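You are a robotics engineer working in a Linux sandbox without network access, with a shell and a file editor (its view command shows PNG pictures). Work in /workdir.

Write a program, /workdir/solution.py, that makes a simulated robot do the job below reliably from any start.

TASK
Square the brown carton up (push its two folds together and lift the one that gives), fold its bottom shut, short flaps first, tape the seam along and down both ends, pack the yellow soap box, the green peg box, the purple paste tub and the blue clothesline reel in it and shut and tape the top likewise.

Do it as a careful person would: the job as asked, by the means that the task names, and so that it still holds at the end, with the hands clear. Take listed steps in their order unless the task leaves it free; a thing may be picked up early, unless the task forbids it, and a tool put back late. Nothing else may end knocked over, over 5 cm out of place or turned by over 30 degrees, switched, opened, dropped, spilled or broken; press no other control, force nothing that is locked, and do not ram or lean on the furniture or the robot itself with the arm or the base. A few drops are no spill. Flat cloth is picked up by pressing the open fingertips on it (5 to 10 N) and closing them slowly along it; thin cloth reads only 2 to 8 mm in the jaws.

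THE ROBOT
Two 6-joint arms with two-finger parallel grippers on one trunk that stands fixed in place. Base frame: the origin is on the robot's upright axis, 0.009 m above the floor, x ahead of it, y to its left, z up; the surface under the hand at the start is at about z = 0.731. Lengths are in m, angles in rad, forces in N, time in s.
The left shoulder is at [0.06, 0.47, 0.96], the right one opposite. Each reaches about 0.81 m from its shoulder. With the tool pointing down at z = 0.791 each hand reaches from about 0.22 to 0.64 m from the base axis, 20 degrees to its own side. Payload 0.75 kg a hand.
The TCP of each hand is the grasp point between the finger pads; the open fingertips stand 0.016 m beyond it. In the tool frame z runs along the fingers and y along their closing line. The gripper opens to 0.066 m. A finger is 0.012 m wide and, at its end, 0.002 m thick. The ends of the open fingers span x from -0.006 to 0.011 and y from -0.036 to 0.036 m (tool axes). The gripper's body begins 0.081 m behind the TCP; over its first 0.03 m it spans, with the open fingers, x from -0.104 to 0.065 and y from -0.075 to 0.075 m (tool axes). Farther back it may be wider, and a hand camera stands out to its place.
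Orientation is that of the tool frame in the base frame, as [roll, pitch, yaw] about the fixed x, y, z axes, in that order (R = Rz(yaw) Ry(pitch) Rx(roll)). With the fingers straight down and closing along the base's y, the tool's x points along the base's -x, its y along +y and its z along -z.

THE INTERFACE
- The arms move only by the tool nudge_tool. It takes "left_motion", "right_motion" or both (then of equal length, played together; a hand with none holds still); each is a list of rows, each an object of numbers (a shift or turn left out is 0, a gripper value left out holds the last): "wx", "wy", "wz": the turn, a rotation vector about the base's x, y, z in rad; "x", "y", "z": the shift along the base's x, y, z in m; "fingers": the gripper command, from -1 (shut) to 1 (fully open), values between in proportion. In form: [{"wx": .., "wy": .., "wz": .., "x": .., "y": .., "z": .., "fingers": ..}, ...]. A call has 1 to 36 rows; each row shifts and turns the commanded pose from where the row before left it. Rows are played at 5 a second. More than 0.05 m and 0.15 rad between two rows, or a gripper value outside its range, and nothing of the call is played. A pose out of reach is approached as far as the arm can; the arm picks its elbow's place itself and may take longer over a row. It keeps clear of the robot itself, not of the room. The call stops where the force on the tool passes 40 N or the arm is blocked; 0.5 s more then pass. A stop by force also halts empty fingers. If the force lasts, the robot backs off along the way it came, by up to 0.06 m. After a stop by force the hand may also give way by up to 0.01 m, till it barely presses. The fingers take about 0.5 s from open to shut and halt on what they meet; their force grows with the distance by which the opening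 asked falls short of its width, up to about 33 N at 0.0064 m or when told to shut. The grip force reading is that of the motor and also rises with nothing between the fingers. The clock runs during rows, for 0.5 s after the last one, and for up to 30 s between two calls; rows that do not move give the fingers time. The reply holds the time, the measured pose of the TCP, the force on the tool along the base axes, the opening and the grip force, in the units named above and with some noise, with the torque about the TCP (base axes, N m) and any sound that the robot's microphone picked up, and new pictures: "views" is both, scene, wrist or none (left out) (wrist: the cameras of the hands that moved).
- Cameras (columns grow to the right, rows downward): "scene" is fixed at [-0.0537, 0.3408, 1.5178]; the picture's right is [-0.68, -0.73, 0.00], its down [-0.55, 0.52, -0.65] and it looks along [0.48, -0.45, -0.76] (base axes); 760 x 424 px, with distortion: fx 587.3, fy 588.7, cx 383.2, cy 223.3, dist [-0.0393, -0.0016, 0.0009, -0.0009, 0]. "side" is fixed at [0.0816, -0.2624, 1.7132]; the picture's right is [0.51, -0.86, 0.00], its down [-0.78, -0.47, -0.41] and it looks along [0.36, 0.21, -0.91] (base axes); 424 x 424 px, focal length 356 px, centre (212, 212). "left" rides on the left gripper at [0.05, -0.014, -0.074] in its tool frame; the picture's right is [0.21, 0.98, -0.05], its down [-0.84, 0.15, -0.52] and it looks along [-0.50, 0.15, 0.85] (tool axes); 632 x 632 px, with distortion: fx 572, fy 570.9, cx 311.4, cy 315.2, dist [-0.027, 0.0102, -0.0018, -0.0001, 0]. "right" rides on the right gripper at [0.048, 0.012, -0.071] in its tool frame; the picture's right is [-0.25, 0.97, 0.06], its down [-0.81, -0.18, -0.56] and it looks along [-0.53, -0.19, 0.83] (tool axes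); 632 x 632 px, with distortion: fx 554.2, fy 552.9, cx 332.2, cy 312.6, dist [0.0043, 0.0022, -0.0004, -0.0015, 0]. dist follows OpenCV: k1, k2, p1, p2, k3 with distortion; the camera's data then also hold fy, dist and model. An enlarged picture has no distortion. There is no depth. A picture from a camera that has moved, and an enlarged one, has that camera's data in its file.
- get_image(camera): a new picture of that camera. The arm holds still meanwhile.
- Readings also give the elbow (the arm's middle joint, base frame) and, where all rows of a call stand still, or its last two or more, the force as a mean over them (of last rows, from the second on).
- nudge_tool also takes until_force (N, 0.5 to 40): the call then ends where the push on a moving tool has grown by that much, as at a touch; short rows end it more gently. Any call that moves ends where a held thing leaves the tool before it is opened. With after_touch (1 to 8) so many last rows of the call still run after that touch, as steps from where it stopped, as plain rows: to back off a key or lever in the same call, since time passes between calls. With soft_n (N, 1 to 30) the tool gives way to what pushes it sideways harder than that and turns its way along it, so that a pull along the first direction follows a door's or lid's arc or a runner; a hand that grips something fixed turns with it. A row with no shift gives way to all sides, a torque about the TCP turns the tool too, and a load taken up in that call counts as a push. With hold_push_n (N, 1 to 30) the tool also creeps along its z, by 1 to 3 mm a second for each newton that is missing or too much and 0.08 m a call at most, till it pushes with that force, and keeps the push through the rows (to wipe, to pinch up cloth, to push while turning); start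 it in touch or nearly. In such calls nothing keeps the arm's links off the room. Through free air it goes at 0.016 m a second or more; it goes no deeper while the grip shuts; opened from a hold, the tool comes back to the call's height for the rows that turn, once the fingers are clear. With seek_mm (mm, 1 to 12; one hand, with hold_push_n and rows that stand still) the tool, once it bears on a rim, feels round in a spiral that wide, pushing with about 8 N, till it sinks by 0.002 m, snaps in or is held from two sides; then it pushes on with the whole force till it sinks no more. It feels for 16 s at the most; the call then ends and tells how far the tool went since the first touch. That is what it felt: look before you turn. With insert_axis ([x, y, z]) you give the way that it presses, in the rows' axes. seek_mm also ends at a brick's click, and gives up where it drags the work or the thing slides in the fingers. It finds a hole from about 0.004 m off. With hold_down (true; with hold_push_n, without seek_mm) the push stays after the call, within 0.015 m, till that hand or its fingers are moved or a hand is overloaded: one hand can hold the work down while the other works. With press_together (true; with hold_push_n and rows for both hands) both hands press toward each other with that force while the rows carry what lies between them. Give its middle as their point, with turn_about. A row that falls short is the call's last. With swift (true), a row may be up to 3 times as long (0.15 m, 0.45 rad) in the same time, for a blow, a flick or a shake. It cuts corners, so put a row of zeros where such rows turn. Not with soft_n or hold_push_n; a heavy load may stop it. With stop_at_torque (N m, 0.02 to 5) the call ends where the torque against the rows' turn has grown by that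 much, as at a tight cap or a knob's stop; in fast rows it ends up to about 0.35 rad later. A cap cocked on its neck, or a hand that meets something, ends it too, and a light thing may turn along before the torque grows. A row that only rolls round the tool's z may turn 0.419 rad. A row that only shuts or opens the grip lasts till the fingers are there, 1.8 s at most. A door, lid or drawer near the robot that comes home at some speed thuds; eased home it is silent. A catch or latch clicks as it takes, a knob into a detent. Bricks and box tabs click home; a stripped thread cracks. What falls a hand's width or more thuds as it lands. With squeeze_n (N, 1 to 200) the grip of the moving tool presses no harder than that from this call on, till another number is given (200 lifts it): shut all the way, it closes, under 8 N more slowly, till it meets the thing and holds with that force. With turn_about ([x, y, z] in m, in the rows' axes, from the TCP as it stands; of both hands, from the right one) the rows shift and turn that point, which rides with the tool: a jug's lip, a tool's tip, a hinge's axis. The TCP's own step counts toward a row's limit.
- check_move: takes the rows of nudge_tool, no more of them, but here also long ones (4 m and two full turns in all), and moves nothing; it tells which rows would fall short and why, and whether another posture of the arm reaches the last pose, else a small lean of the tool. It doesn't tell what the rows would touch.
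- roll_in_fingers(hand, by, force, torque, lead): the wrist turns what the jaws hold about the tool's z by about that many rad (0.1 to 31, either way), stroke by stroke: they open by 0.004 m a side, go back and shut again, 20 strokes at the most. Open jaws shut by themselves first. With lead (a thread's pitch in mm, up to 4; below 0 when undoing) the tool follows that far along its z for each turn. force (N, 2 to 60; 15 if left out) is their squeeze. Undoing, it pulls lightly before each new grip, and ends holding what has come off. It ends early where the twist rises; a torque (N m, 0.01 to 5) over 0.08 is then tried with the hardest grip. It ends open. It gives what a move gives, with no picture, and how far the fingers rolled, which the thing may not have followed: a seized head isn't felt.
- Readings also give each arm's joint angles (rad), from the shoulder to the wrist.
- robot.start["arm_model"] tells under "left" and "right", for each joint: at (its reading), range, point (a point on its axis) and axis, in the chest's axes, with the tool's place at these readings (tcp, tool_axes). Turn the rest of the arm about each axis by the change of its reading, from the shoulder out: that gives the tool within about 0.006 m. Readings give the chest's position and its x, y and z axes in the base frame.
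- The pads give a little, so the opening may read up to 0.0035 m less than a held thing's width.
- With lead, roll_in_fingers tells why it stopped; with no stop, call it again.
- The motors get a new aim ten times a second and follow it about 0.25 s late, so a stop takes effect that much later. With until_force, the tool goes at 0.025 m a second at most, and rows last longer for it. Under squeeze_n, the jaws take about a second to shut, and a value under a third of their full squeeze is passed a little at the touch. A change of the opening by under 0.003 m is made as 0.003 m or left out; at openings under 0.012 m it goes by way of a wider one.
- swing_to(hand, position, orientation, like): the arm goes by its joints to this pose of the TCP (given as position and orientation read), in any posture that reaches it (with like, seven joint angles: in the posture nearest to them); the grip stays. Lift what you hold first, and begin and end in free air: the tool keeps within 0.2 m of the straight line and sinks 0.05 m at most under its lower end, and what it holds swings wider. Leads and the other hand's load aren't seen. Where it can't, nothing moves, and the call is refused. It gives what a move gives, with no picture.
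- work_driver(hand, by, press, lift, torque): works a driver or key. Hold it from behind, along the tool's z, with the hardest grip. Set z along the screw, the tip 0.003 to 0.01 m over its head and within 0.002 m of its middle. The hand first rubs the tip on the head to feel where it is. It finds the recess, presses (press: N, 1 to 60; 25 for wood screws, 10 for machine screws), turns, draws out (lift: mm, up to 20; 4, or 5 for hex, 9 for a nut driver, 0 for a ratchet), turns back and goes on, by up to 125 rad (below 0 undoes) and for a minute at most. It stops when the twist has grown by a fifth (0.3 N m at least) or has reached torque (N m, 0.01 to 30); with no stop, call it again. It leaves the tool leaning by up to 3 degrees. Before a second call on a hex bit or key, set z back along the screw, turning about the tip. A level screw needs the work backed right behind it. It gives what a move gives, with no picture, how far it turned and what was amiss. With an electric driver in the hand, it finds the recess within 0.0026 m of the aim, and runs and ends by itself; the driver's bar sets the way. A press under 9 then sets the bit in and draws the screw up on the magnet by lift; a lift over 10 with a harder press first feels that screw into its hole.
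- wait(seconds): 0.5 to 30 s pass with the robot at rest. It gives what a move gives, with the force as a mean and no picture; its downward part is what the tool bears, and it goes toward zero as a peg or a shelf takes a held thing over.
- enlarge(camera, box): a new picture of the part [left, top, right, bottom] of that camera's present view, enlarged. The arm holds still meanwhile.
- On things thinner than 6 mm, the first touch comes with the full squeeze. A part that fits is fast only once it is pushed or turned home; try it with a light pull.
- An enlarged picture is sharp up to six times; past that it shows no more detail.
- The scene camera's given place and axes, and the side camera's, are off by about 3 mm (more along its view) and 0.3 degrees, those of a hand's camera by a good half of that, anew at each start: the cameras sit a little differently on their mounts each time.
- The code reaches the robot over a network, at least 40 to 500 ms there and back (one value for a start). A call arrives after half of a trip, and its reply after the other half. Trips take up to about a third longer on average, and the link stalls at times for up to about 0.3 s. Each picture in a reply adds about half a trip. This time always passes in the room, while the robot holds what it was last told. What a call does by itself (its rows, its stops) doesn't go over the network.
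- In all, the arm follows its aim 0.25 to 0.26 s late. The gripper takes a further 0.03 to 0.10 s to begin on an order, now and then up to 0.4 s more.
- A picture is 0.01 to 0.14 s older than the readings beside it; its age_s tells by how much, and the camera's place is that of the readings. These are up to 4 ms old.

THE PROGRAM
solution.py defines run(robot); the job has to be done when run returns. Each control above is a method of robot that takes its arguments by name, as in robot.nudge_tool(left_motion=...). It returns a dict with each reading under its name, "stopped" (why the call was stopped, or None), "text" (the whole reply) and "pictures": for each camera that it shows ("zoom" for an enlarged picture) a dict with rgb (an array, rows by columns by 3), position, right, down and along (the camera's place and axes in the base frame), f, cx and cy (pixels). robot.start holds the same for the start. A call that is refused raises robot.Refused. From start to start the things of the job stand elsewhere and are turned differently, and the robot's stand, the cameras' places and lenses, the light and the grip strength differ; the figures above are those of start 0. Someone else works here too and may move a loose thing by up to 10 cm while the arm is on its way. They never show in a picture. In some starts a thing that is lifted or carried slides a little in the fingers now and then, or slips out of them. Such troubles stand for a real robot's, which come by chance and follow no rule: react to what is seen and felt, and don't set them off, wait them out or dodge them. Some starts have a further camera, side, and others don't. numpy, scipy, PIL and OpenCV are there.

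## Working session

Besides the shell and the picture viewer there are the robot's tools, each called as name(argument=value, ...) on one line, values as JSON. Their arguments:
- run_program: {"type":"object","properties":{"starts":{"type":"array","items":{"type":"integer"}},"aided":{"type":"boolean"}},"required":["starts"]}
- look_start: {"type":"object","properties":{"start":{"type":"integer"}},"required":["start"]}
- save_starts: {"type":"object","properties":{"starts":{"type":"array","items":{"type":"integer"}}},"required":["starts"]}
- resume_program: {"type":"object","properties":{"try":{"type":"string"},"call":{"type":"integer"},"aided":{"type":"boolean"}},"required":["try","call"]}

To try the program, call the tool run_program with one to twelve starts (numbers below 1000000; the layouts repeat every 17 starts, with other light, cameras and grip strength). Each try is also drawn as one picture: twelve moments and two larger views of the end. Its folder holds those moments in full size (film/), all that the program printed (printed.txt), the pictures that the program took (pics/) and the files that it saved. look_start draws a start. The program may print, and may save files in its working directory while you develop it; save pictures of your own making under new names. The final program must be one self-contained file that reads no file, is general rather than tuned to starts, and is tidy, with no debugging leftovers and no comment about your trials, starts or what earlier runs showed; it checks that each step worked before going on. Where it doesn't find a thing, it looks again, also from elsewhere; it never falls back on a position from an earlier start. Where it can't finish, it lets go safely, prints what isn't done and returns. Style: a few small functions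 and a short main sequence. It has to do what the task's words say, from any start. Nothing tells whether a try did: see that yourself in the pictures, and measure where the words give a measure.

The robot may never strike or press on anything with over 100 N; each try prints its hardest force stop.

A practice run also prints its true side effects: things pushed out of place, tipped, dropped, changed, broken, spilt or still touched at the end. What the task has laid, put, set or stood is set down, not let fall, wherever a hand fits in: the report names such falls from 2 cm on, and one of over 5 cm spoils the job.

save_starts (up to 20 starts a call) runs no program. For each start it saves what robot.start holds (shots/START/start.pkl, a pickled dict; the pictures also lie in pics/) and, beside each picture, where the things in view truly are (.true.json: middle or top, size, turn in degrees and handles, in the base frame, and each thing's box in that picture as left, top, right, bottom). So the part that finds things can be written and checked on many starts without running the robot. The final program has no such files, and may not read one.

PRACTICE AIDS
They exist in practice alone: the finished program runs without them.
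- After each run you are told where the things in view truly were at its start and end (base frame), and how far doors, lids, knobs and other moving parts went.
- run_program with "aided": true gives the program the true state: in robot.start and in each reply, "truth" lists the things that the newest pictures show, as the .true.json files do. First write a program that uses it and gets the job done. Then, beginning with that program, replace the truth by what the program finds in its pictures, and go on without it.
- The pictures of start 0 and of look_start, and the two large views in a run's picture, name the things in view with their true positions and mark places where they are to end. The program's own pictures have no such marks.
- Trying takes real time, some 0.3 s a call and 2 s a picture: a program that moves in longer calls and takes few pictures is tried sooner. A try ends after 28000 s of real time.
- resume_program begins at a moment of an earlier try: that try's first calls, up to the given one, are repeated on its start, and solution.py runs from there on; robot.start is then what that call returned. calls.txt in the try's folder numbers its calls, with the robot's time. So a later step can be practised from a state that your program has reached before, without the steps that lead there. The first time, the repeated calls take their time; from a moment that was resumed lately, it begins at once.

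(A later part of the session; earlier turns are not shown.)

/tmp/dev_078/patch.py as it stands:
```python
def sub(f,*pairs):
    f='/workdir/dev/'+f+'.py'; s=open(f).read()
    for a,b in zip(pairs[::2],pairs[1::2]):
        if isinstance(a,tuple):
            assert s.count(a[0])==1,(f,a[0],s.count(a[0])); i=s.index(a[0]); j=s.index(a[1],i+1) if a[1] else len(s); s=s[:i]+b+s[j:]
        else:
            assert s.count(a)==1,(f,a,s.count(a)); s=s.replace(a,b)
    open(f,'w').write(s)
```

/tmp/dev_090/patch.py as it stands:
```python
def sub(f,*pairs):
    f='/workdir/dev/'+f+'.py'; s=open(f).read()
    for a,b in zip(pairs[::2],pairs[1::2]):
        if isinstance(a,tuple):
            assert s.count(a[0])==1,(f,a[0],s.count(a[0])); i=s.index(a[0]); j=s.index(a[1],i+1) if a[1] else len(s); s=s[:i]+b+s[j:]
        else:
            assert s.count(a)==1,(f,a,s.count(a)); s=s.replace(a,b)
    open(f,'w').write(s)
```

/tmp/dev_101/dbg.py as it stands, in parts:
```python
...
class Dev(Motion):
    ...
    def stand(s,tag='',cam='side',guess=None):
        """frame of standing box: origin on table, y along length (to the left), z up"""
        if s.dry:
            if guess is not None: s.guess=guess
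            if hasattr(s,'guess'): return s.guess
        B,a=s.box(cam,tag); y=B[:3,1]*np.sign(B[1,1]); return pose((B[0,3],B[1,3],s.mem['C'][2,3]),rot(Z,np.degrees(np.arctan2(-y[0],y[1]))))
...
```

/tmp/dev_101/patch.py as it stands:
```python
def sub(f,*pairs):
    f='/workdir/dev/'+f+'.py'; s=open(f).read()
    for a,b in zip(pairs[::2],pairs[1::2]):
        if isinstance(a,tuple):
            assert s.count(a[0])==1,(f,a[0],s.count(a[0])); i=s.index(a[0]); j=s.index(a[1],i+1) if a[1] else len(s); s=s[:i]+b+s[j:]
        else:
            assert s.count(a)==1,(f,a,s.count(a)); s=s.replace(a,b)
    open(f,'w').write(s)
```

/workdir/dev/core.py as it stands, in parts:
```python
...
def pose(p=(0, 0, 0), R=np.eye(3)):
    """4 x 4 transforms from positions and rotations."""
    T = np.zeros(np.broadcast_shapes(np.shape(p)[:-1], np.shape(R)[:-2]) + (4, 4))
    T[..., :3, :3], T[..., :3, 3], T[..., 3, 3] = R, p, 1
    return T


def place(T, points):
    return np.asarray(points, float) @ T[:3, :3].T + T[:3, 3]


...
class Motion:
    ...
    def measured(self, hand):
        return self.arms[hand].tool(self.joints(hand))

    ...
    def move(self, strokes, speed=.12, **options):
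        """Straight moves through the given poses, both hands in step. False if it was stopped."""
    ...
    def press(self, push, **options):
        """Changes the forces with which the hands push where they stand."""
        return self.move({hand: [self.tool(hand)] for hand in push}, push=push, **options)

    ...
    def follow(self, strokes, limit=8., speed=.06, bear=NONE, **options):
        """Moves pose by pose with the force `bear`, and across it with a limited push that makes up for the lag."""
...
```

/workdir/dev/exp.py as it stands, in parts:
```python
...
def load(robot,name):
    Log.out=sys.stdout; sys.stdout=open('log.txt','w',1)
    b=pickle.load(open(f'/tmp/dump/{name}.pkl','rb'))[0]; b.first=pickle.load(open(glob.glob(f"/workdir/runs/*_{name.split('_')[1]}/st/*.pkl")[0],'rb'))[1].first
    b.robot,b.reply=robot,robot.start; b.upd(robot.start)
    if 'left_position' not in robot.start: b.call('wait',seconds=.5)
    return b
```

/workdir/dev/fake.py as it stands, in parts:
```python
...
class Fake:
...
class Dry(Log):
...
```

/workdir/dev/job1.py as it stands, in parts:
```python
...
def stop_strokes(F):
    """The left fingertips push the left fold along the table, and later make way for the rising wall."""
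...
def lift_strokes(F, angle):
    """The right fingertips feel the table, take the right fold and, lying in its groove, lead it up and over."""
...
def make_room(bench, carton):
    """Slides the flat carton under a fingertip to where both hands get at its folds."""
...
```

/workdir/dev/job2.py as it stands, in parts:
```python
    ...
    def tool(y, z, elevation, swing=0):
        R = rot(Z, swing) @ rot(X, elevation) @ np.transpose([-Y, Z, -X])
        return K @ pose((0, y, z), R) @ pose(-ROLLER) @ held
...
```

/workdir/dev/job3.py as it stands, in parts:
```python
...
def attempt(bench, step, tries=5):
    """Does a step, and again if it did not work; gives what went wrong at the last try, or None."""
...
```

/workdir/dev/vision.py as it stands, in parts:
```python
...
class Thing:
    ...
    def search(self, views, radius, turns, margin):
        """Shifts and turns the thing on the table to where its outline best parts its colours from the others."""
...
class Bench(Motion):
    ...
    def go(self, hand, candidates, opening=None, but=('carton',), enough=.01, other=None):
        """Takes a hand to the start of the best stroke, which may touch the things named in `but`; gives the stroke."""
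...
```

```bash
cd /workdir && dev/l $(ls runs | tail -1) 0 2000 | cut -c1-170 | head -50
```

```text
331 gun q0.78 (490 -583)32 err (1 -2 5)(-5 -6 4)
342 found 0.94 up[ 0. -1.] gun q0.46 (442 -603)122 err (1 -2 5)(8 1 -3)
347 found 0.90 up[ 0. -1.] gun q0.42 (440 -604)122 err (-1 -4 8)(6 -2 -7)
place gun [ 349. -587.] -50 2.3 [0.  0.6 0.9]
350 carton q0.98 (343 -243)17 err (4 0 1) r(0 0 -1) -2/-2 88/90 90/90 88/90 95/94
reach 2.9
355 found 0.92 up[ 0. -1.] gun q0.64 (439 -602)123 err (-2 -2 8)(9 1 -7)
360 found 0.90 up[ 0. -1.] gun q0.42 (440 -604)121 err (-1 -4 8)(5 -3 -7)
place gun [ 309. -487.] -50 1.4 [0.  0.2 0.9]
366 gun q0.77 (440 -602)121 err (-1 -2 7)(2 -2 -8)
375 held(-46 2 -5)a96 w22 gun q0.86 (389 -613)120 err (1 0 2)(1 0 3)
384 gun q0.95 (314 -498)-53 err (4 -1 2)(2 -4 2)
391 found 0.97 up[0. 1.] gun q0.75 (315 -499)-53 err (5 -2 2)(2 -5 2)
396 found 0.95 up[0. 1.] gun q0.52 (311 -499)-53 err (1 -2 3)(-1 -5 3)
403 gun q0.96 (314 -498)-53 err (4 -1 2)(2 -4 2)
414 held(45 -1 -10)a31 w22 gun q0.88 (408 -590)-29 err (1 -1 1)(-1 -6 2)
[415] stopped in row 13 (right hand): the held thing left the tool
!! 416 a thing has slipped out of the fingers ['tape_bottom:575', 'tape:469', 'go:50', 'go:424', 'travel:467', 'cover:462', 'play:54', 'play:319']
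place gun [ 349. -587.] -50 2.2 [0.  0.7 0.8]
424 carton q0.95 (344 -242)17 err (4 1 1) r(0 0 0) -2/-2 88/90 90/90 88/90 95/94
reach 3.0
431 found 0.73 up[-1.  0.] gun q0.64 (238 -431)-178 err (1 1 2)(-1 0 4)
436 found 0.92 up[-1.  0.] gun q0.61 (239 -434)-178 err (2 -2 2)(1 -2 4)
441 gun q0.84 (239 -432)-178 err (2 0 2)(-1 -1 4)
452 found 0.83 up[ 0. -1.] gun q0.68 (287 -431)115 err (2 -5 9)(-1 -7 -6)
457 found 0.83 up[ 0. -1.] gun q0.46 (296 -422)116 err (4 -2 8)(10 0 -7)
place gun [ 309. -487.] -50 1.2 [0.  0.1 0.8]
463 gun q0.80 (298 -418)116 err (3 -1 4)(3 -2 -11)
[468] stopped in row 12 (right hand): the held thing left the tool
!! 469 a thing has slipped out of the fingers ['tape_bottom:575', 'tape:467', 'take_gun:312', 'right_gun:288', 'hoist_gun:252', 'move:346', 'play:54', 'play:319']
a thing has slipped out of the fingers
```

```bash
cd /workdir/dev; cat > t50.py <<'F'
import sys,pickle,glob,re
from log import *
from job3 import *
rows=[]
for d in sorted(sum([glob.glob(f'/workdir/runs/{r}_*') for r in sys.argv[1:]],[])):
    name=d.split('/')[-1]; L=open(d+'/log.txt').read().split('\n'); k=0
    ns=sorted(int(p.split('_')[-1][:-4]) for p in glob.glob(f'/tmp/dump/{name}_*'))
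    for i,l in enumerate(L):
        m=re.search(r'(\d+) pushed',l)
        if not m: continue
        n=max(x for x in ns if x<int(m[1])); b=pickle.load(open(f'/tmp/dump/{name}_{n}.pkl','rb'))[0]; F=bed(b.things['carton'])
        s=''
        for h,sd in (('left',1),('right',-1)):
            T=inv(F)@b.arms[h].tool(); z=T[:3,2]
            s+=f" {h[0]} x{place(T,.016*Z)[0]*1e3:3.0f} d{np.degrees(np.arctan2(-z[2],-sd*z[1])):.0f} s{np.degrees(np.arcsin(z[0])):3.0f} r{np.sign(T[0,0]):+.0f}"
        fl=re.findall(r'felt \[(.*?)\] \[(.*?)\]',' '.join(L[i-1:i+1])); look=[x for x in L[:i] if 'look carton' in x][-1]
        a=[x for x in L[i+1:i+6] if ' 16N ' in x or ' 40 ' in x]; sq=[x for x in L[i:] if 'square carton' in x][0]
        def st(x): t=re.search(r't\((\d+) \S+\) (\S+).*lag (\(.*?\)) (\(.*?\))',x); return f"t{90-int(t[1])} a{int(t[2])+90} y{t[4].split()[1]}"
        print(name[9:],k,s,'felt',*[f'{float(v):.0f}' for v in fl[-1]],re.search(r'err (\(.*?\))',look)[1],'|',' | '.join(map(st,a[:2])),'MISS' if '-88/' in sq else 'ok'); k+=1
F
python3 t50.py 117 122
```

```text
1004 0  l x -0 d70 s  0 r-1 r x  1 d60 s -0 r-1 felt 2 3 (-4 1 1) | t0 a16 y-4 | t0 a41 y-3 ok
1005 0  l x-34 d70 s -0 r-1 r x -1 d67 s  0 r-1 felt 2 3 (-3 1 1) | t0 a15 y-5 | t0 a40 y-3 ok
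1006 0  l x -0 d70 s  0 r-1 r x  0 d60 s -0 r-1 felt 4 3 (2 1 -5) | t0 a16 y-3 | t0 a41 y-2 ok
1011 0  l x -1 d70 s 30 r-1 r x  1 d60 s 15 r-1 felt 3 3 (-1 5 2) | t5 a2 y3 | t15 a2 y25 MISS
1011 1  l x  0 d70 s 30 r-1 r x  3 d74 s -0 r-1 felt 4 4 (-1 4 2) | t1 a15 y-0 | t0 a40 y1 ok
45 0  l x-60 d62 s 42 r-1 r x -0 d67 s  0 r-1 felt 2 3 (-2 -3 1) | t6 a2 y-2 | t0 a40 y-2 ok
46 0  l x  2 d62 s -0 r-1 r x -0 d82 s  0 r-1 felt 4 6 (-1 -0 4) | t1 a2 y-23 | t0 a2 y-22 MISS
46 1  l x-34 d62 s -0 r-1 r x 30 d74 s  0 r-1 felt 4 6 (-1 -0 3) | t1 a13 y-8 | t0 a38 y-5 ok
47 0  l x-58 d70 s-15 r-1 r x  1 d67 s  0 r-1 felt 6 6 (2 -4 0) | t6 a2 y-5 | t15 a2 y18 MISS
47 1  l x-62 d70 s-15 r-1 r x  0 d67 s -0 r-1 felt 7 7 (1 -4 -1) | t6 a2 y-4 | t15 a2 y19 MISS
47 2  l x -2 d70 s 30 r-1 r x  0 d67 s -0 r-1 felt 5 6 (1 -3 0) | t0 a2 y-29 | t0 a2 y-26 MISS
47 3  l x-62 d70 s-15 r-1 r x -1 d67 s -0 r-1 felt 7 7 (1 -4 0) | t6 a2 y-6 | t14 a2 y17 ok
48 0  l x -0 d70 s  0 r-1 r x  1 d67 s -0 r-1 felt 2 2 (-4 2 -0) | t0 a15 y-7 | t1 a38 y2 ok
49 0  l x  1 d70 s -0 r-1 r x  0 d60 s  0 r-1 felt 7 4 (-6 -3 -0) | t2 a10 y-4 | t0 a42 y-5 ok
50 0  l x -0 d70 s 30 r-1 r x -0 d60 s -0 r-1 felt 2 3 (1 -2 -1) | t0 a15 y-3 | t0 a42 y-1 ok
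51 0  l x  2 d70 s -0 r-1 r x  0 d74 s  0 r-1 felt 2 5 (-2 -1 2) | t1 a16 y-6 | t1 a41 y-3 ok
55 0  l x -0 d70 s 30 r-1 r x -1 d60 s  0 r-1 felt 2 2 (-4 2 2) | t1 a16 y-3 | t0 a39 y1 ok
1008 0  l x -1 d70 s  0 r-1 r x  1 d67 s -0 r-1 felt 1 3 (4 4 -1) | t0 a16 y-4 | t0 a41 y-3 ok
52 0  l x -0 d70 s -0 r-1 r x -0 d60 s  0 r-1 felt 2 3 (-2 2 -1) | t0 a15 y-3 | t0 a40 y-0 ok
53 0  l x-34 d70 s -0 r-1 r x -1 d74 s  0 r-1 felt 2 2 (-1 1 1) | t0 a15 y-2 | t0 a40 y0 ok
54 0  l x  0 d70 s  0 r-1 r x  0 d60 s -0 r-1 felt 4 4 (-0 1 -2) | t0 a16 y-4 | t0 a41 y-1 ok
56 0  l x -0 d70 s  0 r-1 r x  1 d67 s -0 r-1 felt 2 3 (2 3 2) | t1 a16 y-6 | t0 a40 y-4 ok
58 0  l x-35 d70 s -0 r-1 r x -0 d74 s  0 r-1 felt -1 6 (1 -5 -2) | t1 a15 y-3 | t1 a39 y1 ok
59 0  l x -0 d70 s 30 r-1 r x  1 d60 s 15 r-1 felt 2 2 (-2 4 2) | t5 a2 y-1 | t15 a2 y21 MISS
59 1  l x  1 d70 s 30 r-1 r x  0 d67 s  0 r-1 felt 3 4 (-2 4 2) | t0 a15 y-3 | t0 a40 y1 ok
60 0  l x  1 d70 s -0 r-1 r x 30 d67 s  0 r-1 felt 4 3 (2 -2 2) | t1 a16 y-2 | t1 a40 y0 ok
61 0  l x  0 d70 s -0 r-1 r x  0 d60 s 15 r-1 felt 1 2 (2 2 -1) | t5 a2 y-2 | t15 a2 y20 MISS
61 1  l x -1 d70 s  0 r-1 r x -0 d67 s -0 r-1 felt 4 5 (1 2 2) | t1 a14 y-2 | t1 a40 y-0 ok
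62 0  l x-59 d54 s -0 r-1 r x  1 d74 s  0 r-1 felt 6 4 (-3 -1 1) | t0 a15 y-10 | t0 a40 y-8 ok
63 0  l x  3 d62 s-15 r-1 r x -0 d74 s  0 r-1 felt 7 7 (0 -3 6) | t3 a7 y-4 | t0 a2 y-20 MISS
63 1  l x-59 d54 s-15 r+1 r x -0 d82 s  0 r-1 felt 0 0 (1 -3 5) | t0 a2 y-26 | t0 a2 y-22 MISS
63 2  l x-35 d62 s  0 r-1 r x 30 d74 s -0 r-1 felt 5 5 (1 -2 6) | t0 a2 y-26 | t0 a2 y-22 MISS
63 3  l x-60 d70 s -0 r-1 r x  0 d74 s  0 r-1 felt 4 5 (-0 -2 6) | t0 a2 y-21 | t0 a2 y-19 MISS
63 4  l x-59 d70 s -0 r-1 r x  0 d74 s  0 r-1 felt 4 5 (1 -2 5) | t5 a2 y-5 | t15 a2 y16 ok
64 0  l x-59 d70 s-15 r-1 r x -0 d67 s  0 r-1 felt 2 6 (-3 -1 -1) | t5 a2 y-5 | t14 a2 y18 ok
```

```bash
cd /workdir && sed -n '/^class Motion/,/def choose/p' dev/core.py; sed -n '/def give/,/^    def [a-z]*(self/p' dev/core.py | head -24; grep -B2 "230 pushed" runs/122_start63/log.txt | cut -c1-250; grep -h -o -E ".{50}passed its limit at [0-9]+ N" runs/122_*/log.txt runs/117_*/log.txt; grep -B3 "passed its limit" runs/122_start6[14]/log.txt | cut -c1-140
```

```text
class Motion:
    """Plans and plays the motions of both arms."""

    def __init__(self, robot):
        self.robot = robot
        self.reply, self.heard = robot.start, ''
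        self.arms = {hand: Arm(hand) for hand in HANDS}
        self.random = np.random.default_rng(0)
        for hand in HANDS:
            self.resync(hand)

    def call(self, name, **arguments):
        reply = getattr(self.robot, name)(**arguments)
        if 'left_position' in reply:
            self.reply = reply
        self.heard += str(reply.get('heard', ''))
        return reply

    def rest(self, seconds):
        for _ in range(seconds // 20):
            self.call('wait', seconds=20)

    def reading(self, hand):
        return pose(self.reply[hand + '_position'], Rotation.from_euler('xyz', self.reply[hand + '_orientation']).as_matrix())

    def joints(self, hand):
        """The true joint angles: the readings corrected by the motors' offsets."""
        arm = self.arms[hand]
        return np.delete(self.reply[hand + '_joint angles'], 2) * arm.signs + arm.offset

    def measured(self, hand):
        return self.arms[hand].tool(self.joints(hand))

    def force(self, hand):
        return vec(*self.reply[hand + '_ft_force'])

    def width(self, hand):
        return self.reply[hand + '_grip_width']

    def tool(self, hand):
        return self.arms[hand].tool()

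    def other(self, hand):
        arm = self.arms[HANDS[hand == 'left']]
        return arm.balls(arm.q)

    def resync(self, hand):
        """After a stop the arm's command is what holds it where it was measured."""
        arm = self.arms[hand]
        arm.q, arm.lead, arm.push = self.joints(hand), np.zeros(6), NONE
        arm.sent, arm.sure = arm.tool(arm.q - arm.offset - arm.droop(arm.q)), False

    def halted(self, moving):
        """A stop ends what both arms were told; one that was not moving takes up its push again."""
        before = {hand: (arm.q, arm.push) for hand, arm in self.arms.items() if hand not in moving and arm.push.any()}
        for hand in HANDS:
            self.resync(hand)
        for hand, (q, push) in before.items():
            self.play({hand: np.array([self.arms[hand].q, q])}, push={hand: push})

    def swing(self, hand, q):
        """Sends an arm in free air outright to a nearby posture. False if that was refused or stopped."""
        arm = self.arms[hand]
        motors = q - arm.offset - arm.droop(q)
        T = arm.tool(motors)
        try:
            reply = self.call('swing_to', hand=hand, position=T[:3, 3].tolist(),
                              orientation=Rotation.from_matrix(T[:3, :3]).as_euler('xyz').tolist(),
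                              like=np.insert(motors * arm.signs, 2, 0).tolist())
        except self.robot.Refused:
            return False
        arm.q, arm.sent, arm.lead, arm.sure = q, T, np.zeros(6), True
        if reply['stopped']:
            self.halted([hand])
        return arm.sure

    def play(self, paths, corners=None, speed=.2, grip=None, push=None, **options):
        """Plays equally long joint paths, leading them by the joints' droop and friction. False if it was stopped."""
        cost = 1e-6
        for hand, path in paths.items():
            T = self.arms[hand].tool(path)
            turn = norm(rotvec(T[1:, :3, :3] @ np.swapaxes(T[:-1, :3, :3], 1, 2)), axis=1)
            shift = norm(np.diff(T[:, :3, 3], axis=0), axis=1)
            cost = np.maximum(cost, np.max([shift / min(speed / 5, .034), turn / min(speed * 1.2, .1),
                                            np.abs(np.diff(path, axis=0)).max(1) / .12], 0))
        pushes = {hand: (self.arms[hand].push, (push or {}).get(hand, self.arms[hand].push)) for hand in paths}
        cost = np.maximum(cost, max(norm(b - a) for a, b in pushes.values()) / 2.5 / len(cost))
        clock = np.r_[0, np.cumsum(cost)]
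        marks = clock[[0, -1] if corners is None else corners]
        ticks = np.concatenate([np.linspace(a, b, int(b - a) + 2)[1:] for a, b in zip(marks, marks[1:])])
        for part in np.array_split(ticks, (len(ticks) + 35) // 36):
            rows = {hand + '_motion': [] for hand in paths}
            for (hand, path), tick in product(paths.items(), part):
                self.arms[hand].push = np.average(pushes[hand], 0, (clock[-1] - tick, tick))
                q = np.array([np.interp(tick, clock, joint) for joint in path.T])
                rows[hand + '_motion'].append(self.row(hand, q, (grip or {}).get(hand)))
            reply = self.call('nudge_tool', **rows, **options)
            if reply['stopped']:
                self.halted(paths)
                if 'left the tool' in reply['text'] and any(self.arms[hand].mass for hand in paths):
                    raise Failed('a thing has slipped out of the fingers')
                return False
            if 'out of reach' in reply['text']:
                for hand in paths:
                    self.resync(hand)
                return False
        return True

    def row(self, hand, q, opening):
        """The row of nudge_tool that takes the arm on to q."""
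        arm = self.arms[hand]
        arm.lead = np.clip(arm.lead + .7 * (q - arm.q), -FRICTION, FRICTION)
        T = arm.tool(q - arm.offset - arm.droop(q) + arm.lead)
        shift, turn = shorten(T[:3, 3] - arm.sent[:3, 3], .049), shorten(rotvec(T[:3, :3] @ arm.sent[:3, :3].T), .149)
        row = dict(zip(('x', 'y', 'z', 'wx', 'wy', 'wz'), map(float, np.r_[shift, turn])))
        arm.q, arm.sent = q, pose(arm.sent[:3, 3] + shift, Rotation.from_rotvec(turn).as_matrix() @ arm.sent[:3, :3])
        if opening is not None:
            arm.opening, row['fingers'] = opening, float(np.clip(opening / .033 - 1, -1, 1))
        return row

    def move(self, strokes, speed=.12, **options):
        """Straight moves through the given poses, both hands in step. False if it was stopped."""
        count = max(map(len, strokes.values()))
        poses, corners = fine({hand: [self.tool(hand), *s] + [s[-1]] * (count - len(s)) for hand, s in strokes.items()})
        paths = {hand: self.arms[hand].trace(poses[hand], self.arms[hand].q) for hand in poses}
        if any(path is None for path in paths.values()):
            raise Failed('a pose is out of reach')
        return self.play(paths, corners, speed, **options)

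    def press(self, push, **options):
        """Changes the forces with which the hands push where they stand."""
        return self.move({hand: [self.tool(hand)] for hand in push}, push=push, **options)

    def leave(self, hand, T, *shifts):
        """Ends a hand's push and moves it away by the shifts, which are given in the axes of T."""
        if self.arms[hand].push.any():
            self.press({hand: NONE})
        self.arms[hand].holds_seam = False
        self.move({hand: [pose(T[:3, :3] @ shift) @ self.tool(hand) for shift in shifts]})

    def lag(self, hand):
        """From where the point of push is to where it should be."""
        at = self.arms[hand].push_at
        return place(self.tool(hand), at) - place(self.measured(hand), at)

    def follow(self, strokes, limit=8., speed=.06, bear=NONE, **options):
        """Moves pose by pose with the force `bear`, and across it with a limited push that makes up for the lag."""
        across = np.eye(3) - np.outer(bear, bear) / max(bear @ bear, 1e-9)
        for i in range(max(map(len, strokes.values()))):
            push = {}
            for hand in strokes:
                arm = self.arms[hand]
                more = np.linalg.solve(arm.give() + .0012 * np.eye(3), across @ self.lag(hand))
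                push[hand] = bear + shorten(across @ (arm.push + more), limit)
            if not self.move({hand: [s[min(i, len(s) - 1)]] for hand, s in strokes.items()}, speed, push=push, **options):
                return False
        return True

    def settle(self, hand):
        """Creeps against the joints' friction till the fingertips truly are as high as they should be."""
        height = place(self.tool(hand), .016 * Z)[2]
        for _ in range(16):
            error = height - place(self.measured(hand), .016 * Z)[2]
            print(f'{error * 1e3:.1f}', end=' ')  # dev
            if abs(error) < .0005:
                return
            self.move({hand: [pose(np.copysign(max(.6 * abs(error), .0008), error) * Z) @ self.tool(hand)]})

    def grip(self, openings, **options):
        rows = {hand + '_motion': [self.row(hand, self.arms[hand].q, w) for _ in range(3)] for hand, w in openings.items()}
        if self.call('nudge_tool', **rows, **options)['stopped']:
            self.halted(())

    def choose(self, hand, candidates, blocks, opening=None, other=None, enough=.025, from_here=False):
    def give(self):
        """The matrix of how far the point of push yields to a newton."""
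        points = self.tool(self.q + 1e-5 * np.eye(7, 6))[:, :3] @ np.r_[self.push_at, 1]
        J = (points[:6] - points[6]).T / 1e-5
        return J * SOFTNESS @ J.T

    def strain(self, q):
[225] left hand out of reach, approached as far as the arm can: row 5 (row 5: the arm would meet the robot's body; short by 0.008 m and 0.017 rad)
felt [0.] [0.] 5.7 2.1 -0.1 [229] left hand out of reach, approached as far as the arm can: row 1 (row 1: the arm would meet the robot's body; short by 0.006 m and 0.0 rad)
   230 pushed (313 -350 743) y12 t(90 -0) -88 -1 0 0 nan lag (0 0 0) (2 -0 4)
opped in row 5 (left hand): the force on the tool passed its limit at 40 N
opped in row 9 (left hand): the force on the tool passed its limit at 40 N
opped in row 4 (left hand): the force on the tool passed its limit at 42 N
pped in row 2 (right hand): the force on the tool passed its limit at 40 N
runs/122_start61/log.txt-   69 look carton q0.98 (322 -233)3 err (2 2 -3) r(0 0 0) -88/-88 0/0 0/0 0/0 0/nan
runs/122_start61/log.txt-   park right -23 square_up open_walls
runs/122_start61/log.txt-   75 look carton q0.99 (322 -233)3 err (2 2 -1) r(-1 -1 0) -88/-88 0/0 0/0 0/nan 0/-0
runs/122_start61/log.txt:felt [0.739] [1.566] 3.3 -0.8 -0.7 -0.9 -1.0 -0.9 0.3 [85] stopped in row 5 (left hand): the force on the tool pass
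--
runs/122_start64/log.txt-   1160 held(38 -2 -13)a42 w22 gun q0.70 (383 -141)-165 err (-3 -2 -1)(-3 1 -0)
runs/122_start64/log.txt-   1168 held(39 -0 -10)a19 w22 gun q0.70 (385 -144)-167 err (-3 -1 -0)(-2 1 -1)
runs/122_start64/log.txt-   1171 look carton q0.99 (400 -212)14 err (-2 -1 -1) r(0 -0 -1) 3/2 85/90 89/90 85/90 90/93
runs/122_start64/log.txt:[1177] stopped in row 9 (left hand): the force on the tool passed its limit at 40 N (the readings are from after th
```

```bash
cd /workdir/dev && cat > p.py <<'F'
from patch import sub
sub('job1','(30 * rise - 15 * x + abs(slant) / 60 + (70 - down) / 32,','(30 * rise + 450 * x * x + abs(slant) / 60 + (70 - down) / 32,',
'(abs(x) * 30 + slant / 30 + (down - 60) / 14, stroke','(abs(x) * 25 + slant / 8 + ((down - 60) / 14) ** 2, stroke',
'''    bench.follow(dict(left=stop[2:3], right=lift[2:3]), 2, .02, -10 * Z)
    stop = list(pose(-np.clip(bench.lag('left'), -.004, .004) * Z) @ stop)
    lift = list(pose((higher - bench.lag('right')) * Z) @ lift)
    print('felt', 1e3 * bench.lag('left')[2:], 1e3 * bench.lag('right')[2:], end=' ')  # dev
''','''    bench.follow(dict(left=stop[2:3], right=[pose(-.004 * Z) @ lift[2]]), 2, .02, -10 * Z)
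    print('felt', 1e3 * bench.lag('left')[2:], 1e3 * bench.lag('right')[2:] - 4, end=' ')  # dev
    stop = list(pose(-np.clip(bench.lag('left'), -.004, .004) * Z) @ stop)
    lift = list(pose((higher + place(bench.measured('right') - lift[2], .016 * Z)) * Z) @ lift)
''','(0, -.002, .002)','(0, -.0015, .001)')
sub('job3','def attempt(bench, step, tries=5):','def attempt(bench, step, tries=8):')
F
python3 p.py; cat t6.py | head -30; cd ..; dev/l 122_start64 1140 1200 | cut -c1-230
```

```text
from fake import *
from job3 import *
import sys,traceback,time
for n in map(int,sys.argv[1:]):
    b=Dry(Fake(n)); t=time.time(); print(n,end='')
    try:
        for _,f in STEPS[1:]: f(b)
    except Failed as e: print('FAILED',e,[f'{f.name}:{f.lineno}' for f in traceback.extract_tb(e.__traceback__)[1:]])
    print('   ',round(time.time()-t),'s')
1143 carton q0.99 (400 -212)14 err (-2 -1 -1) r(0 0 0) 3/2 84/90 89/90 85/90 90/93
1147 held(37 -1 -12)a41 w22 gun q0.75 (419 -270)-166 err (-2 0 -2)(-6 -1 0)
r 7N2t0 r 7N2t0 r 7N2t0 r 8N1t0 r 8N1t0    1154 roller (-1 105 12) true (-1 106 14) e91 sw2 ln0 a41 tw-1 rl1 w21.8 F[0.4  0.4 -7.5]
1160 held(38 -2 -13)a42 w22 gun q0.70 (383 -141)-165 err (-3 -2 -1)(-3 1 0)
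1168 held(39 0 -10)a19 w22 gun q0.70 (385 -144)-167 err (-3 -1 0)(-2 1 -1)
1171 carton q0.99 (400 -212)14 err (-2 -1 -1) r(0 0 -1) 3/2 85/90 89/90 85/90 90/93
[1177] stopped in row 9 (left hand): the force on the tool passed its limit at 40 N (the readings are from after the stop)
2N3t0 0N13t0 -1N26t0    1183 roller (-8 135 -21) true (-6 136 -23) e20 sw1 ln2 a18 tw-2 rl0 w21.8 F[2.  0.3 2.1]
-1N15t1 0N13t1 0N24t1 0N25t1    1189 roller (-9 135 -49) true (-7 135 -51) e22 sw1 ln2 a18 tw-1 rl0 w22.1 F[ 1.7  0.1 0.4]
[1192] snap    1195 held(36 -1 -9)a20 w22 gun q0.73 (358 -41)-165 err (-3 -1 -3)(-3 1 -4)
```

```bash
cd /workdir/dev && cat > p.py <<'F'
from patch import sub
sub('core','''    def press(self, push, **options):
        """Changes the forces with which the hands push where they stand."""
        return self.move({hand: [self.tool(hand)] for hand in push}, push=push, **options)''','''    def press(self, push):
        """Changes the forces with which the hands push where they stand; if that is stopped, they push less."""
        poses = {hand: [self.tool(hand)] for hand in push}
        if not self.move(poses, push=push):
            self.move(poses, .05, push={hand: .7 * force for hand, force in push.items()})''')
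sub('job2',"push - 20 * Z","push - 19 * Z")
F
python3 p.py; grep -n "\.press(" *job?.py vision.py core.py | grep -v "^[a-z0-9]*.py:[0-9]*: *\(bench\|self\).press(\(dict\|{\|squeeze\|clamp\)[^=]*\(=[^,]*\(, right=NONE\)\?\)\?)$" | head; cat > t51.py <<'F'
from fake import *
from job3 import *
import sys
for n in map(int,sys.argv[1:]):
    b=Dry(Fake(n)); c=b.things['carton']; print(n,(c.T[:2,3]*1e3).round(),end='')
    make_room(b,c); F=bed(c); s=''
    for h,sd,st in (('left',1,stop_strokes(F)),('right',-1,lift_strokes(F,2))):
        T=inv(F)@b.go(h,st,0,('carton','table'),.012)[0]; z=T[:3,2]
        s+=f" {h[0]} x{place(T,.016*Z)[0]*1e3:3.0f} d{np.degrees(np.arctan2(-z[2],-sd*z[1])):.0f} s{np.degrees(np.arcsin(z[0])):3.0f}"
    print('      ',s)
F
(python3 t51.py 0 2 4 6 8 10 12 14 16 > /tmp/a.txt 2>&1 &  python3 t51.py 1 3 5 7 9 11 13 15 > /tmp/b.txt 2>&1; wait); cat /tmp/a.txt /tmp/b.txt | grep -v -E "~~|\^\^|park" | sed -E 's/  +/ /g' | paste - - | cut -c1-150
```

```text
job2.py:619:    bench.press(dict(left=NONE, right=NONE))
0 [ 251. -221.] place carton [ 281. -221.] 2 4.0 [0.2 0.9 1.1]	 l x -0 d70 s 0 r x 0 d74 s 0
2 [ 380. -243.] place carton [ 380. -243.] 2 2.1 [0. 1.3 0.8]	 l x-35 d70 s 0 r x -0 d67 s 0
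4 [ 443. -196.] place carton [ 442. -177.] 23 3.7 [0. 0.7 0.2]	 l x -0 d70 s 15 r x-30 d67 s 15
6 [357. -77.] place carton [357. -77.] -4 0.8 [0. 0.7 0.1]	 l x 0 d70 s 0 r x 0 d60 s 0
8 [ 317. -141.] place carton [ 317. -141.] 7 1.9 [0. 1.1 0.8]	 l x -0 d70 s 30 r x 0 d67 s 0
10 [ 325. -218.] place carton [ 370. -284.] 11 3.9 [0. 1.2 0.1]	 l x 0 d62 s 0 r x 0 d67 s 0
12 [ 263. -370.] place carton [ 293. -330.] 2 5.8 [0. 3. 0.8]	 l x-35 d62 s 0 r x -0 d67 s 0
14 [ 396. -186.] place carton [ 396. -186.] 14 1.9 [0. 1.1 0.8]	 l x -0 d70 s 42 r x 0 d67 s 0
16 [ 302. -226.] place carton [ 300. -220.] 1 3.8 [0. 1.5 0.3]	 l x -0 d70 s 30 r x-30 d74 s 15
1 [ 400. -150.] place carton [ 370. -150.] -4 3.0 [0. 1.2 0.1]	 l x 0 d70 s 0 r x 0 d60 s 0
3 [ 357. -207.] place carton [ 357. -207.] -2 1.2 [0. 1.1 0.1]	 l x-35 d70 s 0 r x -0 d60 s 0
5 [ 376. -168.] place carton [ 376. -168.] -2 1.6 [0. 1.1 0.4]	 l x -0 d70 s 0 r x -0 d67 s 0
7 [ 412. -256.] place carton [ 412. -256.] 11 2.3 [0. 1.1 1.2]	 l x-35 d70 s 0 r x 0 d74 s 0
9 [ 311. -239.] place carton [ 335. -258.] 2 4.8 [0. 1.6 0.8]	 l x-35 d70 s 0 r x 30 d67 s 0
11 [ 345. -316.] place carton [ 357. -346.] -4 8.2 [0. 5.4 0.7]	 l x-60 d62 s 15 r x 30 d74 s 0
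13 [ 294. -178.] place carton [ 306. -178.] 8 8.5 [2.1 4. 0.8]	 l x-60 d70 s-15 r x 0 d67 s 0
15 [ 320. -245.] place carton [ 290. -245.] -3 3.4 [0. 1.5 0.1]	 l x 0 d70 s 0 r x 0 d60 s 0
```

```bash
cd /workdir && sed -n '/    def choose/,$p' dev/core.py
```

```text
    def choose(self, hand, candidates, blocks, opening=None, other=None, enough=.025, from_here=False):
        """Of (cost, stroke) pairs, the stroke that the arm follows best; gives its cost, poses and joint path."""
        arm, best = self.arms[hand], (np.inf, None, None)
        for cost, stroke in sorted(candidates, key=lambda c: c[0]):
            if cost >= best[0]:
                break
            poses = fine({hand: [arm.tool()] * from_here + stroke})[0][hand]
            for q in [arm.q] if from_here else arm.postures(poses[0]):
                path = arm.trace(poses, q)
                if path is None:
                    continue
                total = (cost + 20 * max(0, .15 - np.min([path - LIMITS[0], LIMITS[1] - path]))
                         + 4 * max(0, np.abs(np.diff(path, axis=0)).max(initial=0) - .2) + .05 * np.abs(q - arm.q).max()
                         + 20 * max(0, .3 - np.abs(path[:, 4]).min())
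                         + np.interp(norm(arm.links(path)[2] - arm.shoulder, axis=1).max(), (.58, .592, .602), (0, 1.2, 5)))
                if total < best[0]:
                    total += 200 * max(0, enough - gap(arm.balls(path, opening), blocks, other).min())
                if total < best[0]:
                    best = total, stroke, path
        return best

    def swept(self, hand, poses):
        """The balls that an arm fills on its way through the poses."""
        arm = self.arms[hand]
        path = arm.trace(fine({hand: [arm.tool()] + poses})[0][hand], arm.q)
        centres, radii = arm.balls(arm.q if path is None else path[::3])
        return centres.reshape(1, -1, 3), np.tile(radii, len(centres)) - .01

    def route(self, hand, goal, blocks):
        """A joint path to the posture `goal` that keeps clear of the blocks and the other arm and spares the grip."""
        arm, other = self.arms[hand], self.other(hand)
        ends = np.array([arm.q, goal])
        spare, strains = gap(arm.balls(ends), blocks, other), np.r_[-.13, .13, arm.strain(ends)]

        def line(a, b):
            return np.linspace(a, b, int(np.max(np.abs(b - a) / vec(.03, .03, .04, .08, .08, .1))) + 2)

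        def free(a, b):
            path = line(a, b)
            if np.ptp(np.r_[strains, arm.strain(path)]) > np.ptp(strains) + .01:
                return False
            away = np.abs((path[:, None] - ends) * vec(1, 1, 1, .4, .4, .4)).max(2)
            needed = np.minimum(.03, (spare - .003 + .06 * away).min(1))
            return all((gap(arm.balls(path[k::4]), blocks, other) > needed[k::4]).all() for k in (0, 2, 1, 3) if k < len(path))

        trees = [[(arm.q,)], [(goal,)]]
        chain = (arm.q, goal) if free(arm.q, goal) else None
        for attempt in range(1500):
            if chain:
                return np.concatenate([line(a, b) for a, b in zip(chain, chain[1:])])
            grown, far = trees[attempt % 2], trees[1 - attempt % 2]
            q = ends[0] + np.repeat(self.random.random(2), 3) * (ends[1] - ends[0]) - vec(0, .3, .1, 0, 0, 0)
            q = np.clip(q + self.random.normal(size=6) * vec(.2, .2, .2, .3, .4, .3) * min(2.5, .5 + attempt / 80), *LIMITS)
            q[2] = max(q[2], .7)
            branch = min(grown, key=lambda b: norm(b[-1] - q) + .3 * len(b))
            q = next((p for p in (q, (q + 2 * branch[-1]) / 3) if free(branch[-1], p)), None)
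            if q is not None:
                grown.append(branch + (q,))
                twig = min(far, key=lambda b: norm(b[-1] - q))
                if free(q, twig[-1]):
                    chain = (grown[-1] + twig[::-1])[::-1 if attempt % 2 else 1]
        raise Failed(f'the {hand} arm finds no free way')

    def travel(self, hand, goal, blocks, speed=.2):
        """Takes the arm through free air to the posture `goal`; it swings by its joints where the wrist is straight."""
        arm = self.arms[hand]

        def cover(part):
            if abs(part[0, 4]) < .15 and all(self.swing(hand, q) for q in part[::-8][::-1]):
                return True
            return self.play({hand: np.vstack([arm.q, part[np.abs(part - arm.q).sum(1).argmin():]])}, speed=speed)

        for _ in range(3):
            path = self.route(hand, goal, blocks)
            parts = np.split(path, np.flatnonzero(np.diff(np.abs(path[:, 4]) < .15)) + 1)
            if all(map(cover, parts)) and np.abs(self.joints(hand) - goal).max() < .8:
                if not arm.sure:
                    self.swing(hand, goal)
                return
            self.resync(hand)
        raise Failed(f'the {hand} arm does not get to its place')
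```

```bash
cd /workdir && rm -f /tmp/dump/09* /tmp/dump/117_*; df -h /tmp | tail -1; dev/stub None 8 0; cp dev/job2.py dev/job2_125.py
```

```text
/dev/vda        252G   38G   44G  47% /
```

run_program(starts=[65,66,67,68,72,74,77,78,79,80,81,84], aided=true)

```text
start 65: the program ran to its end; ended at 1561 s after 921 calls; force stops 1, the hardest at 43 N; side effects: none; picture: runs/126_start65/film.png
truly, at the start (base frame, m): brown carton middle [0.424, -0.091, 0.75], turned -76.0 degrees; yellow soap box middle [0.492, 0.22, 0.778], turned 116.0 degrees; brown carton inside top [0.381, -0.101, 0.836], turned -76.0 degrees; green peg box middle [0.425, 0.171, 0.78], turned -67.0 degrees; purple paste tub middle [0.576, 0.173, 0.779], turned 35.0 degrees; blue clothesline reel middle [0.567, 0.254, 0.778], turned 1.0 degrees; brown carton left bottom flap middle [0.328, -0.077, 0.756], turned to 0.0 degrees (shut 90.0, open 0.0); brown carton front bottom flap middle [0.333, -0.112, 0.75], turned to 0.0 degrees (shut 90.0, open 0.0); brown carton left wall middle [0.416, -0.056, 0.756], turned to 2.0 degrees (shut 90.0, open 0.0); brown carton back bottom flap middle [0.372, -0.278, 0.759], turned to 0.0 degrees (shut 90.0, open 0.0); brown carton back wall middle [0.464, -0.256, 0.759], turned to 178.0 degrees (shut 90.0, open 0.0); brown carton left top flap middle [0.503, -0.035, 0.756], turned to 0.0 degrees (shut 90.0, open 0.0); brown carton front top flap middle [0.515, -0.069, 0.75], turned to 0.0 degrees (shut 90.0, open 0.0); brown carton back top flap middle [0.555, -0.234, 0.759], turned to 0.0 degrees (shut 90.0, open 0.0)
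truly, at the end (base frame, m): brown carton middle [0.481, -0.21, 0.8], turned -73.0 degrees; brown carton left wall middle [0.363, -0.121, 0.8], turned to 88.1 degrees (shut 90.0, open 0.0); brown carton right top flap middle [0.421, -0.313, 0.847], turned to 90.0 degrees (shut 90.0, open 0.0); brown carton right wall middle [0.434, -0.354, 0.8], turned to 88.1 degrees (shut 90.0, open 0.0); brown carton left top flap middle [0.377, -0.162, 0.847], turned to 90.0 degrees (shut 90.0, open 0.0); brown carton back top flap middle [0.358, -0.253, 0.851], turned to 90.2 degrees (shut 90.0, open 0.0); brown carton back wall middle [0.317, -0.265, 0.8], turned to 91.9 degrees (shut 90.0, open 0.0); red tape gun middle [0.543, -0.498, 0.777], turned 32.0 degrees; brown carton right bottom flap middle [0.421, -0.313, 0.753], turned to 89.7 degrees (shut 90.0, open 0.0); brown carton front top flap middle [0.44, -0.222, 0.851], turned to 90.3 degrees (shut 90.0, open 0.0); brown carton back bottom flap middle [0.358, -0.253, 0.75], turned to 90.0 degrees (shut 90.0, open 0.0)
truly, parts that move: brown carton left bottom flap turns from 90 (shut) to 0 (open) degrees: 0 at the start, 0 to 101.7 on the way, 89.7 at the end; brown carton front bottom flap turns from 90 (shut) to 0 (open) degrees: 0 at the start, 0 to 90.3 on the way, 90 at the end; brown carton left wall turns from 90 (shut) to 0 (open) degrees: 2 at the start, 2 to 135 on the way, 88.1 at the end; brown carton back bottom flap turns from 90 (shut) to 0 (open) degrees: 0 at the start, -12 to 90.3 on the way, 90 at the end; brown carton back wall turns from 90 (shut) to 0 (open) degrees: 178 at the start, 45 to 178 on the way, 91.9 at the end; brown carton left top flap turns from 90 (shut) to 0 (open) degrees: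 0 at the start, 0 to 99.8 on the way, 90 at the end; brown carton front top flap turns from 90 (shut) to 0 (open) degrees: 0 at the start, -0.4 to 90.3 on the way, 90.3 at the end; brown carton back top flap turns from 90 (shut) to 0 (open) degrees: 0 at the start, -1.1 to 90.3 on the way, 90.2 at the end

start 66: the program ran to its end; ended at 1216 s after 520 calls; force stops 2, the hardest at 55 N; side effects: parcel front bottom is still touched; parcel back bottom is still touched; picture: runs/126_start66/film.png
truly, at the start (base frame, m): brown carton middle [0.375, -0.163, 0.741], turned -93.0 degrees; yellow soap box middle [0.276, 0.077, 0.768], turned 104.0 degrees; brown carton inside top [0.33, -0.161, 0.828], turned -93.0 degrees; green peg box middle [0.362, 0.127, 0.77], turned -40.0 degrees; purple paste tub middle [0.457, 0.09, 0.77], turned 47.0 degrees; blue clothesline reel middle [0.4, 0.178, 0.771], turned -71.0 degrees; brown carton left bottom flap middle [0.287, -0.124, 0.748], turned to 0.0 degrees (shut 90.0, open 0.0); brown carton front bottom flap middle [0.281, -0.158, 0.741], turned to 0.0 degrees (shut 90.0, open 0.0); brown carton left wall middle [0.377, -0.128, 0.748], turned to 2.0 degrees (shut 90.0, open 0.0); goods board middle [0.36, 0.12, 0.746], turned -68.0 degrees; brown carton left top flap middle [0.467, -0.133, 0.748], turned to 0.0 degrees (shut 90.0, open 0.0); brown carton back bottom flap middle [0.273, -0.328, 0.751], turned to 0.0 degrees (shut 90.0, open 0.0); brown carton front top flap middle [0.469, -0.168, 0.741], turned to 0.0 degrees (shut 90.0, open 0.0); brown carton back wall middle [0.366, -0.333, 0.751], turned to 178.0 degrees (shut 90.0, open 0.0); brown carton right bottom flap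 middle [0.275, -0.363, 0.744], turned to -0.0 degrees (shut 90.0, open 0.0); brown carton right wall middle [0.365, -0.368, 0.744], turned to 2.0 degrees (shut 90.0, open 0.0)
truly, at the end (base frame, m): brown carton middle [0.301, -0.254, 0.875], turned -72.0 degrees; yellow soap box middle [0.276, 0.077, 0.768], turned 104.0 degrees; brown carton inside top [0.384, -0.227, 0.919], turned -72.0 degrees; green peg box middle [0.362, 0.127, 0.77], turned -40.0 degrees; purple paste tub middle [0.457, 0.09, 0.77], turned 47.0 degrees; blue clothesline reel middle [0.4, 0.178, 0.771], turned -71.0 degrees; brown carton left bottom flap middle [0.359, -0.156, 0.921], turned to 89.4 degrees (shut 90.0, open 0.0); brown carton front bottom flap middle [0.341, -0.241, 0.937], turned to 73.8 degrees (shut 90.0, open 0.0); brown carton left wall middle [0.347, -0.114, 0.874], turned to 87.7 degrees (shut 90.0, open 0.0); brown carton back bottom flap middle [0.428, -0.22, 0.93], turned to 83.3 degrees (shut 90.0, open 0.0); brown carton right bottom flap middle [0.411, -0.305, 0.919], turned to 93.3 degrees (shut 90.0, open 0.0); brown carton back wall middle [0.468, -0.207, 0.874], turned to 92.3 degrees (shut 90.0, open 0.0); brown carton left top flap middle [0.347, -0.114, 0.784], turned to 0.0 degrees (shut 90.0, open 0.0); brown carton front top flap middle [0.293, -0.257, 0.782], turned to -11.5 degrees (shut 90.0, open 0.0); brown carton right wall middle [0.422, -0.346, 0.874], turned to 87.7 degrees (shut 90.0, open 0.0); brown carton right top flap middle [0.422, -0.346, 0.784], turned to 0.0 degrees (shut 90.0, open 0.0)
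truly, parts that move: brown carton left bottom flap turns from 90 (shut) to 0 (open) degrees: 0 at the start, 0 to 100.8 on the way, 89.4 at the end; brown carton front bottom flap turns from 90 (shut) to 0 (open) degrees: 0 at the start, -0.4 to 90.3 on the way, 73.8 at the end; brown carton left wall turns from 90 (shut) to 0 (open) degrees: 2 at the start, 2 to 131.8 on the way, 87.7 at the end; brown carton left top flap turns from 90 (shut) to 0 (open) degrees: 0 at the start, 0 to 0 on the way, 0 at the end; brown carton back bottom flap turns from 90 (shut) to 0 (open) degrees: 0 at the start, -10.6 to 90.3 on the way, 83.3 at the end; brown carton front top flap turns from 90 (shut) to 0 (open) degrees: 0 at the start, -19 to 1.1 on the way, -11.5 at the end; brown carton back wall turns from 90 (shut) to 0 (open) degrees: 178 at the start, 48.2 to 178 on the way, 92.3 at the end; brown carton right bottom flap turns from 90 (shut) to 0 (open) degrees: -0 at the start, -0 to 152.8 on the way, 93.3 at the end
!! 295 a thing has slipped out of the fingers ['tape_bottom:575', 'tape:469', 'go:50', 'go:424', 'travel:469', 'cover:464', 'play:54', 'play:319']
!! 346 the gun cannot be gripped ['tape_bottom:575', 'tape:467', 'take_gun:312', 'right_gun:288', 'hoist_gun:250']
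!! 393 a thing has slipped out of the fingers ['tape_bottom:575', 'tape:469', 'go:50', 'go:424', 'travel:469', 'cover:464', 'play:54', 'play:319']
!! 421 the gun is not to be seen ['tape_bottom:575', 'tape:467', 'take_gun:312', 'right_gun:283', 'find_gun:231']
!! 444 the gun is not to be seen ['tape_bottom:575', 'tape:467', 'take_gun:312', 'right_gun:283', 'find_gun:231']
!! 473 the gun is not to be seen ['tape_bottom:575', 'tape:467', 'take_gun:312', 'right_gun:283', 'find_gun:231']
!! 496 the gun is not to be seen ['tape_bottom:575', 'tape:467', 'take_gun:312', 'right_gun:283', 'find_gun:231']
!! 519 the gun is not to be seen ['tape_bottom:575', 'tape:467', 'take_gun:312', 'right_gun:283', 'find_gun:231']
FAILED 520 taping the bottom

start 67: the program ran to its end; ended at 1992 s after 1199 calls; force stops 0; side effects: none; picture: runs/126_start67/film.png
truly, at the start (base frame, m): brown carton middle [0.337, -0.134, 0.742], turned -80.0 degrees; yellow soap box middle [0.538, 0.144, 0.768], turned -101.0 degrees; brown carton inside top [0.293, -0.142, 0.829], turned -80.0 degrees; green peg box middle [0.442, 0.187, 0.77], turned -80.0 degrees; purple paste tub middle [0.354, 0.124, 0.77], turned -10.0 degrees; blue clothesline reel middle [0.368, 0.229, 0.771], turned -109.0 degrees; goods board middle [0.436, 0.173, 0.746], turned 84.0 degrees; brown carton left wall middle [0.331, -0.099, 0.749], turned to 2.0 degrees (shut 90.0, open 0.0); brown carton left bottom flap middle [0.242, -0.116, 0.749], turned to 0.0 degrees (shut 90.0, open 0.0); brown carton front bottom flap middle [0.245, -0.151, 0.742], turned to 0.0 degrees (shut 90.0, open 0.0); brown carton back wall middle [0.368, -0.301, 0.752], turned to 178.0 degrees (shut 90.0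, open 0.0); brown carton left top flap middle [0.419, -0.083, 0.749], turned to 0.0 degrees (shut 90.0, open 0.0); brown carton front top flap middle [0.429, -0.117, 0.742], turned to 0.0 degrees (shut 90.0, open 0.0); brown carton back bottom flap middle [0.275, -0.318, 0.752], turned to 0.0 degrees (shut 90.0, open 0.0); brown carton back top flap middle [0.46, -0.284, 0.752], turned to 0.0 degrees (shut 90.0, open 0.0)
truly, at the end (base frame, m): brown carton middle [0.486, -0.183, 0.793], turned -71.0 degrees; red tape gun middle [0.416, -0.495, 0.77], turned 16.0 degrees; brown carton left wall middle [0.365, -0.097, 0.793], turned to 88.7 degrees (shut 90.0, open 0.0); brown carton left top flap middle [0.379, -0.138, 0.84], turned to 90.0 degrees (shut 90.0, open 0.0); goods board middle [0.436, 0.173, 0.746], turned 84.0 degrees; brown carton right wall middle [0.443, -0.328, 0.793], turned to 88.7 degrees (shut 90.0, open 0.0); brown carton back top flap middle [0.363, -0.228, 0.844], turned to 90.2 degrees (shut 90.0, open 0.0); brown carton front top flap middle [0.445, -0.197, 0.844], turned to 90.3 degrees (shut 90.0, open 0.0); brown carton right top flap middle [0.428, -0.287, 0.838], turned to 93.1 degrees (shut 90.0, open 0.0); brown carton back wall middle [0.322, -0.242, 0.793], turned to 91.3 degrees (shut 90.0, open 0.0); brown carton right bottom flap middle [0.428, -0.287, 0.746], turned to 89.7 degrees (shut 90.0, open 0.0); brown carton back bottom flap middle [0.363, -0.228, 0.742], turned to 90.0 degrees (shut 90.0, open 0.0); brown carton front bottom flap middle [0.445, -0.197, 0.742], turned to 90.0 degrees (shut 90.0, open 0.0)
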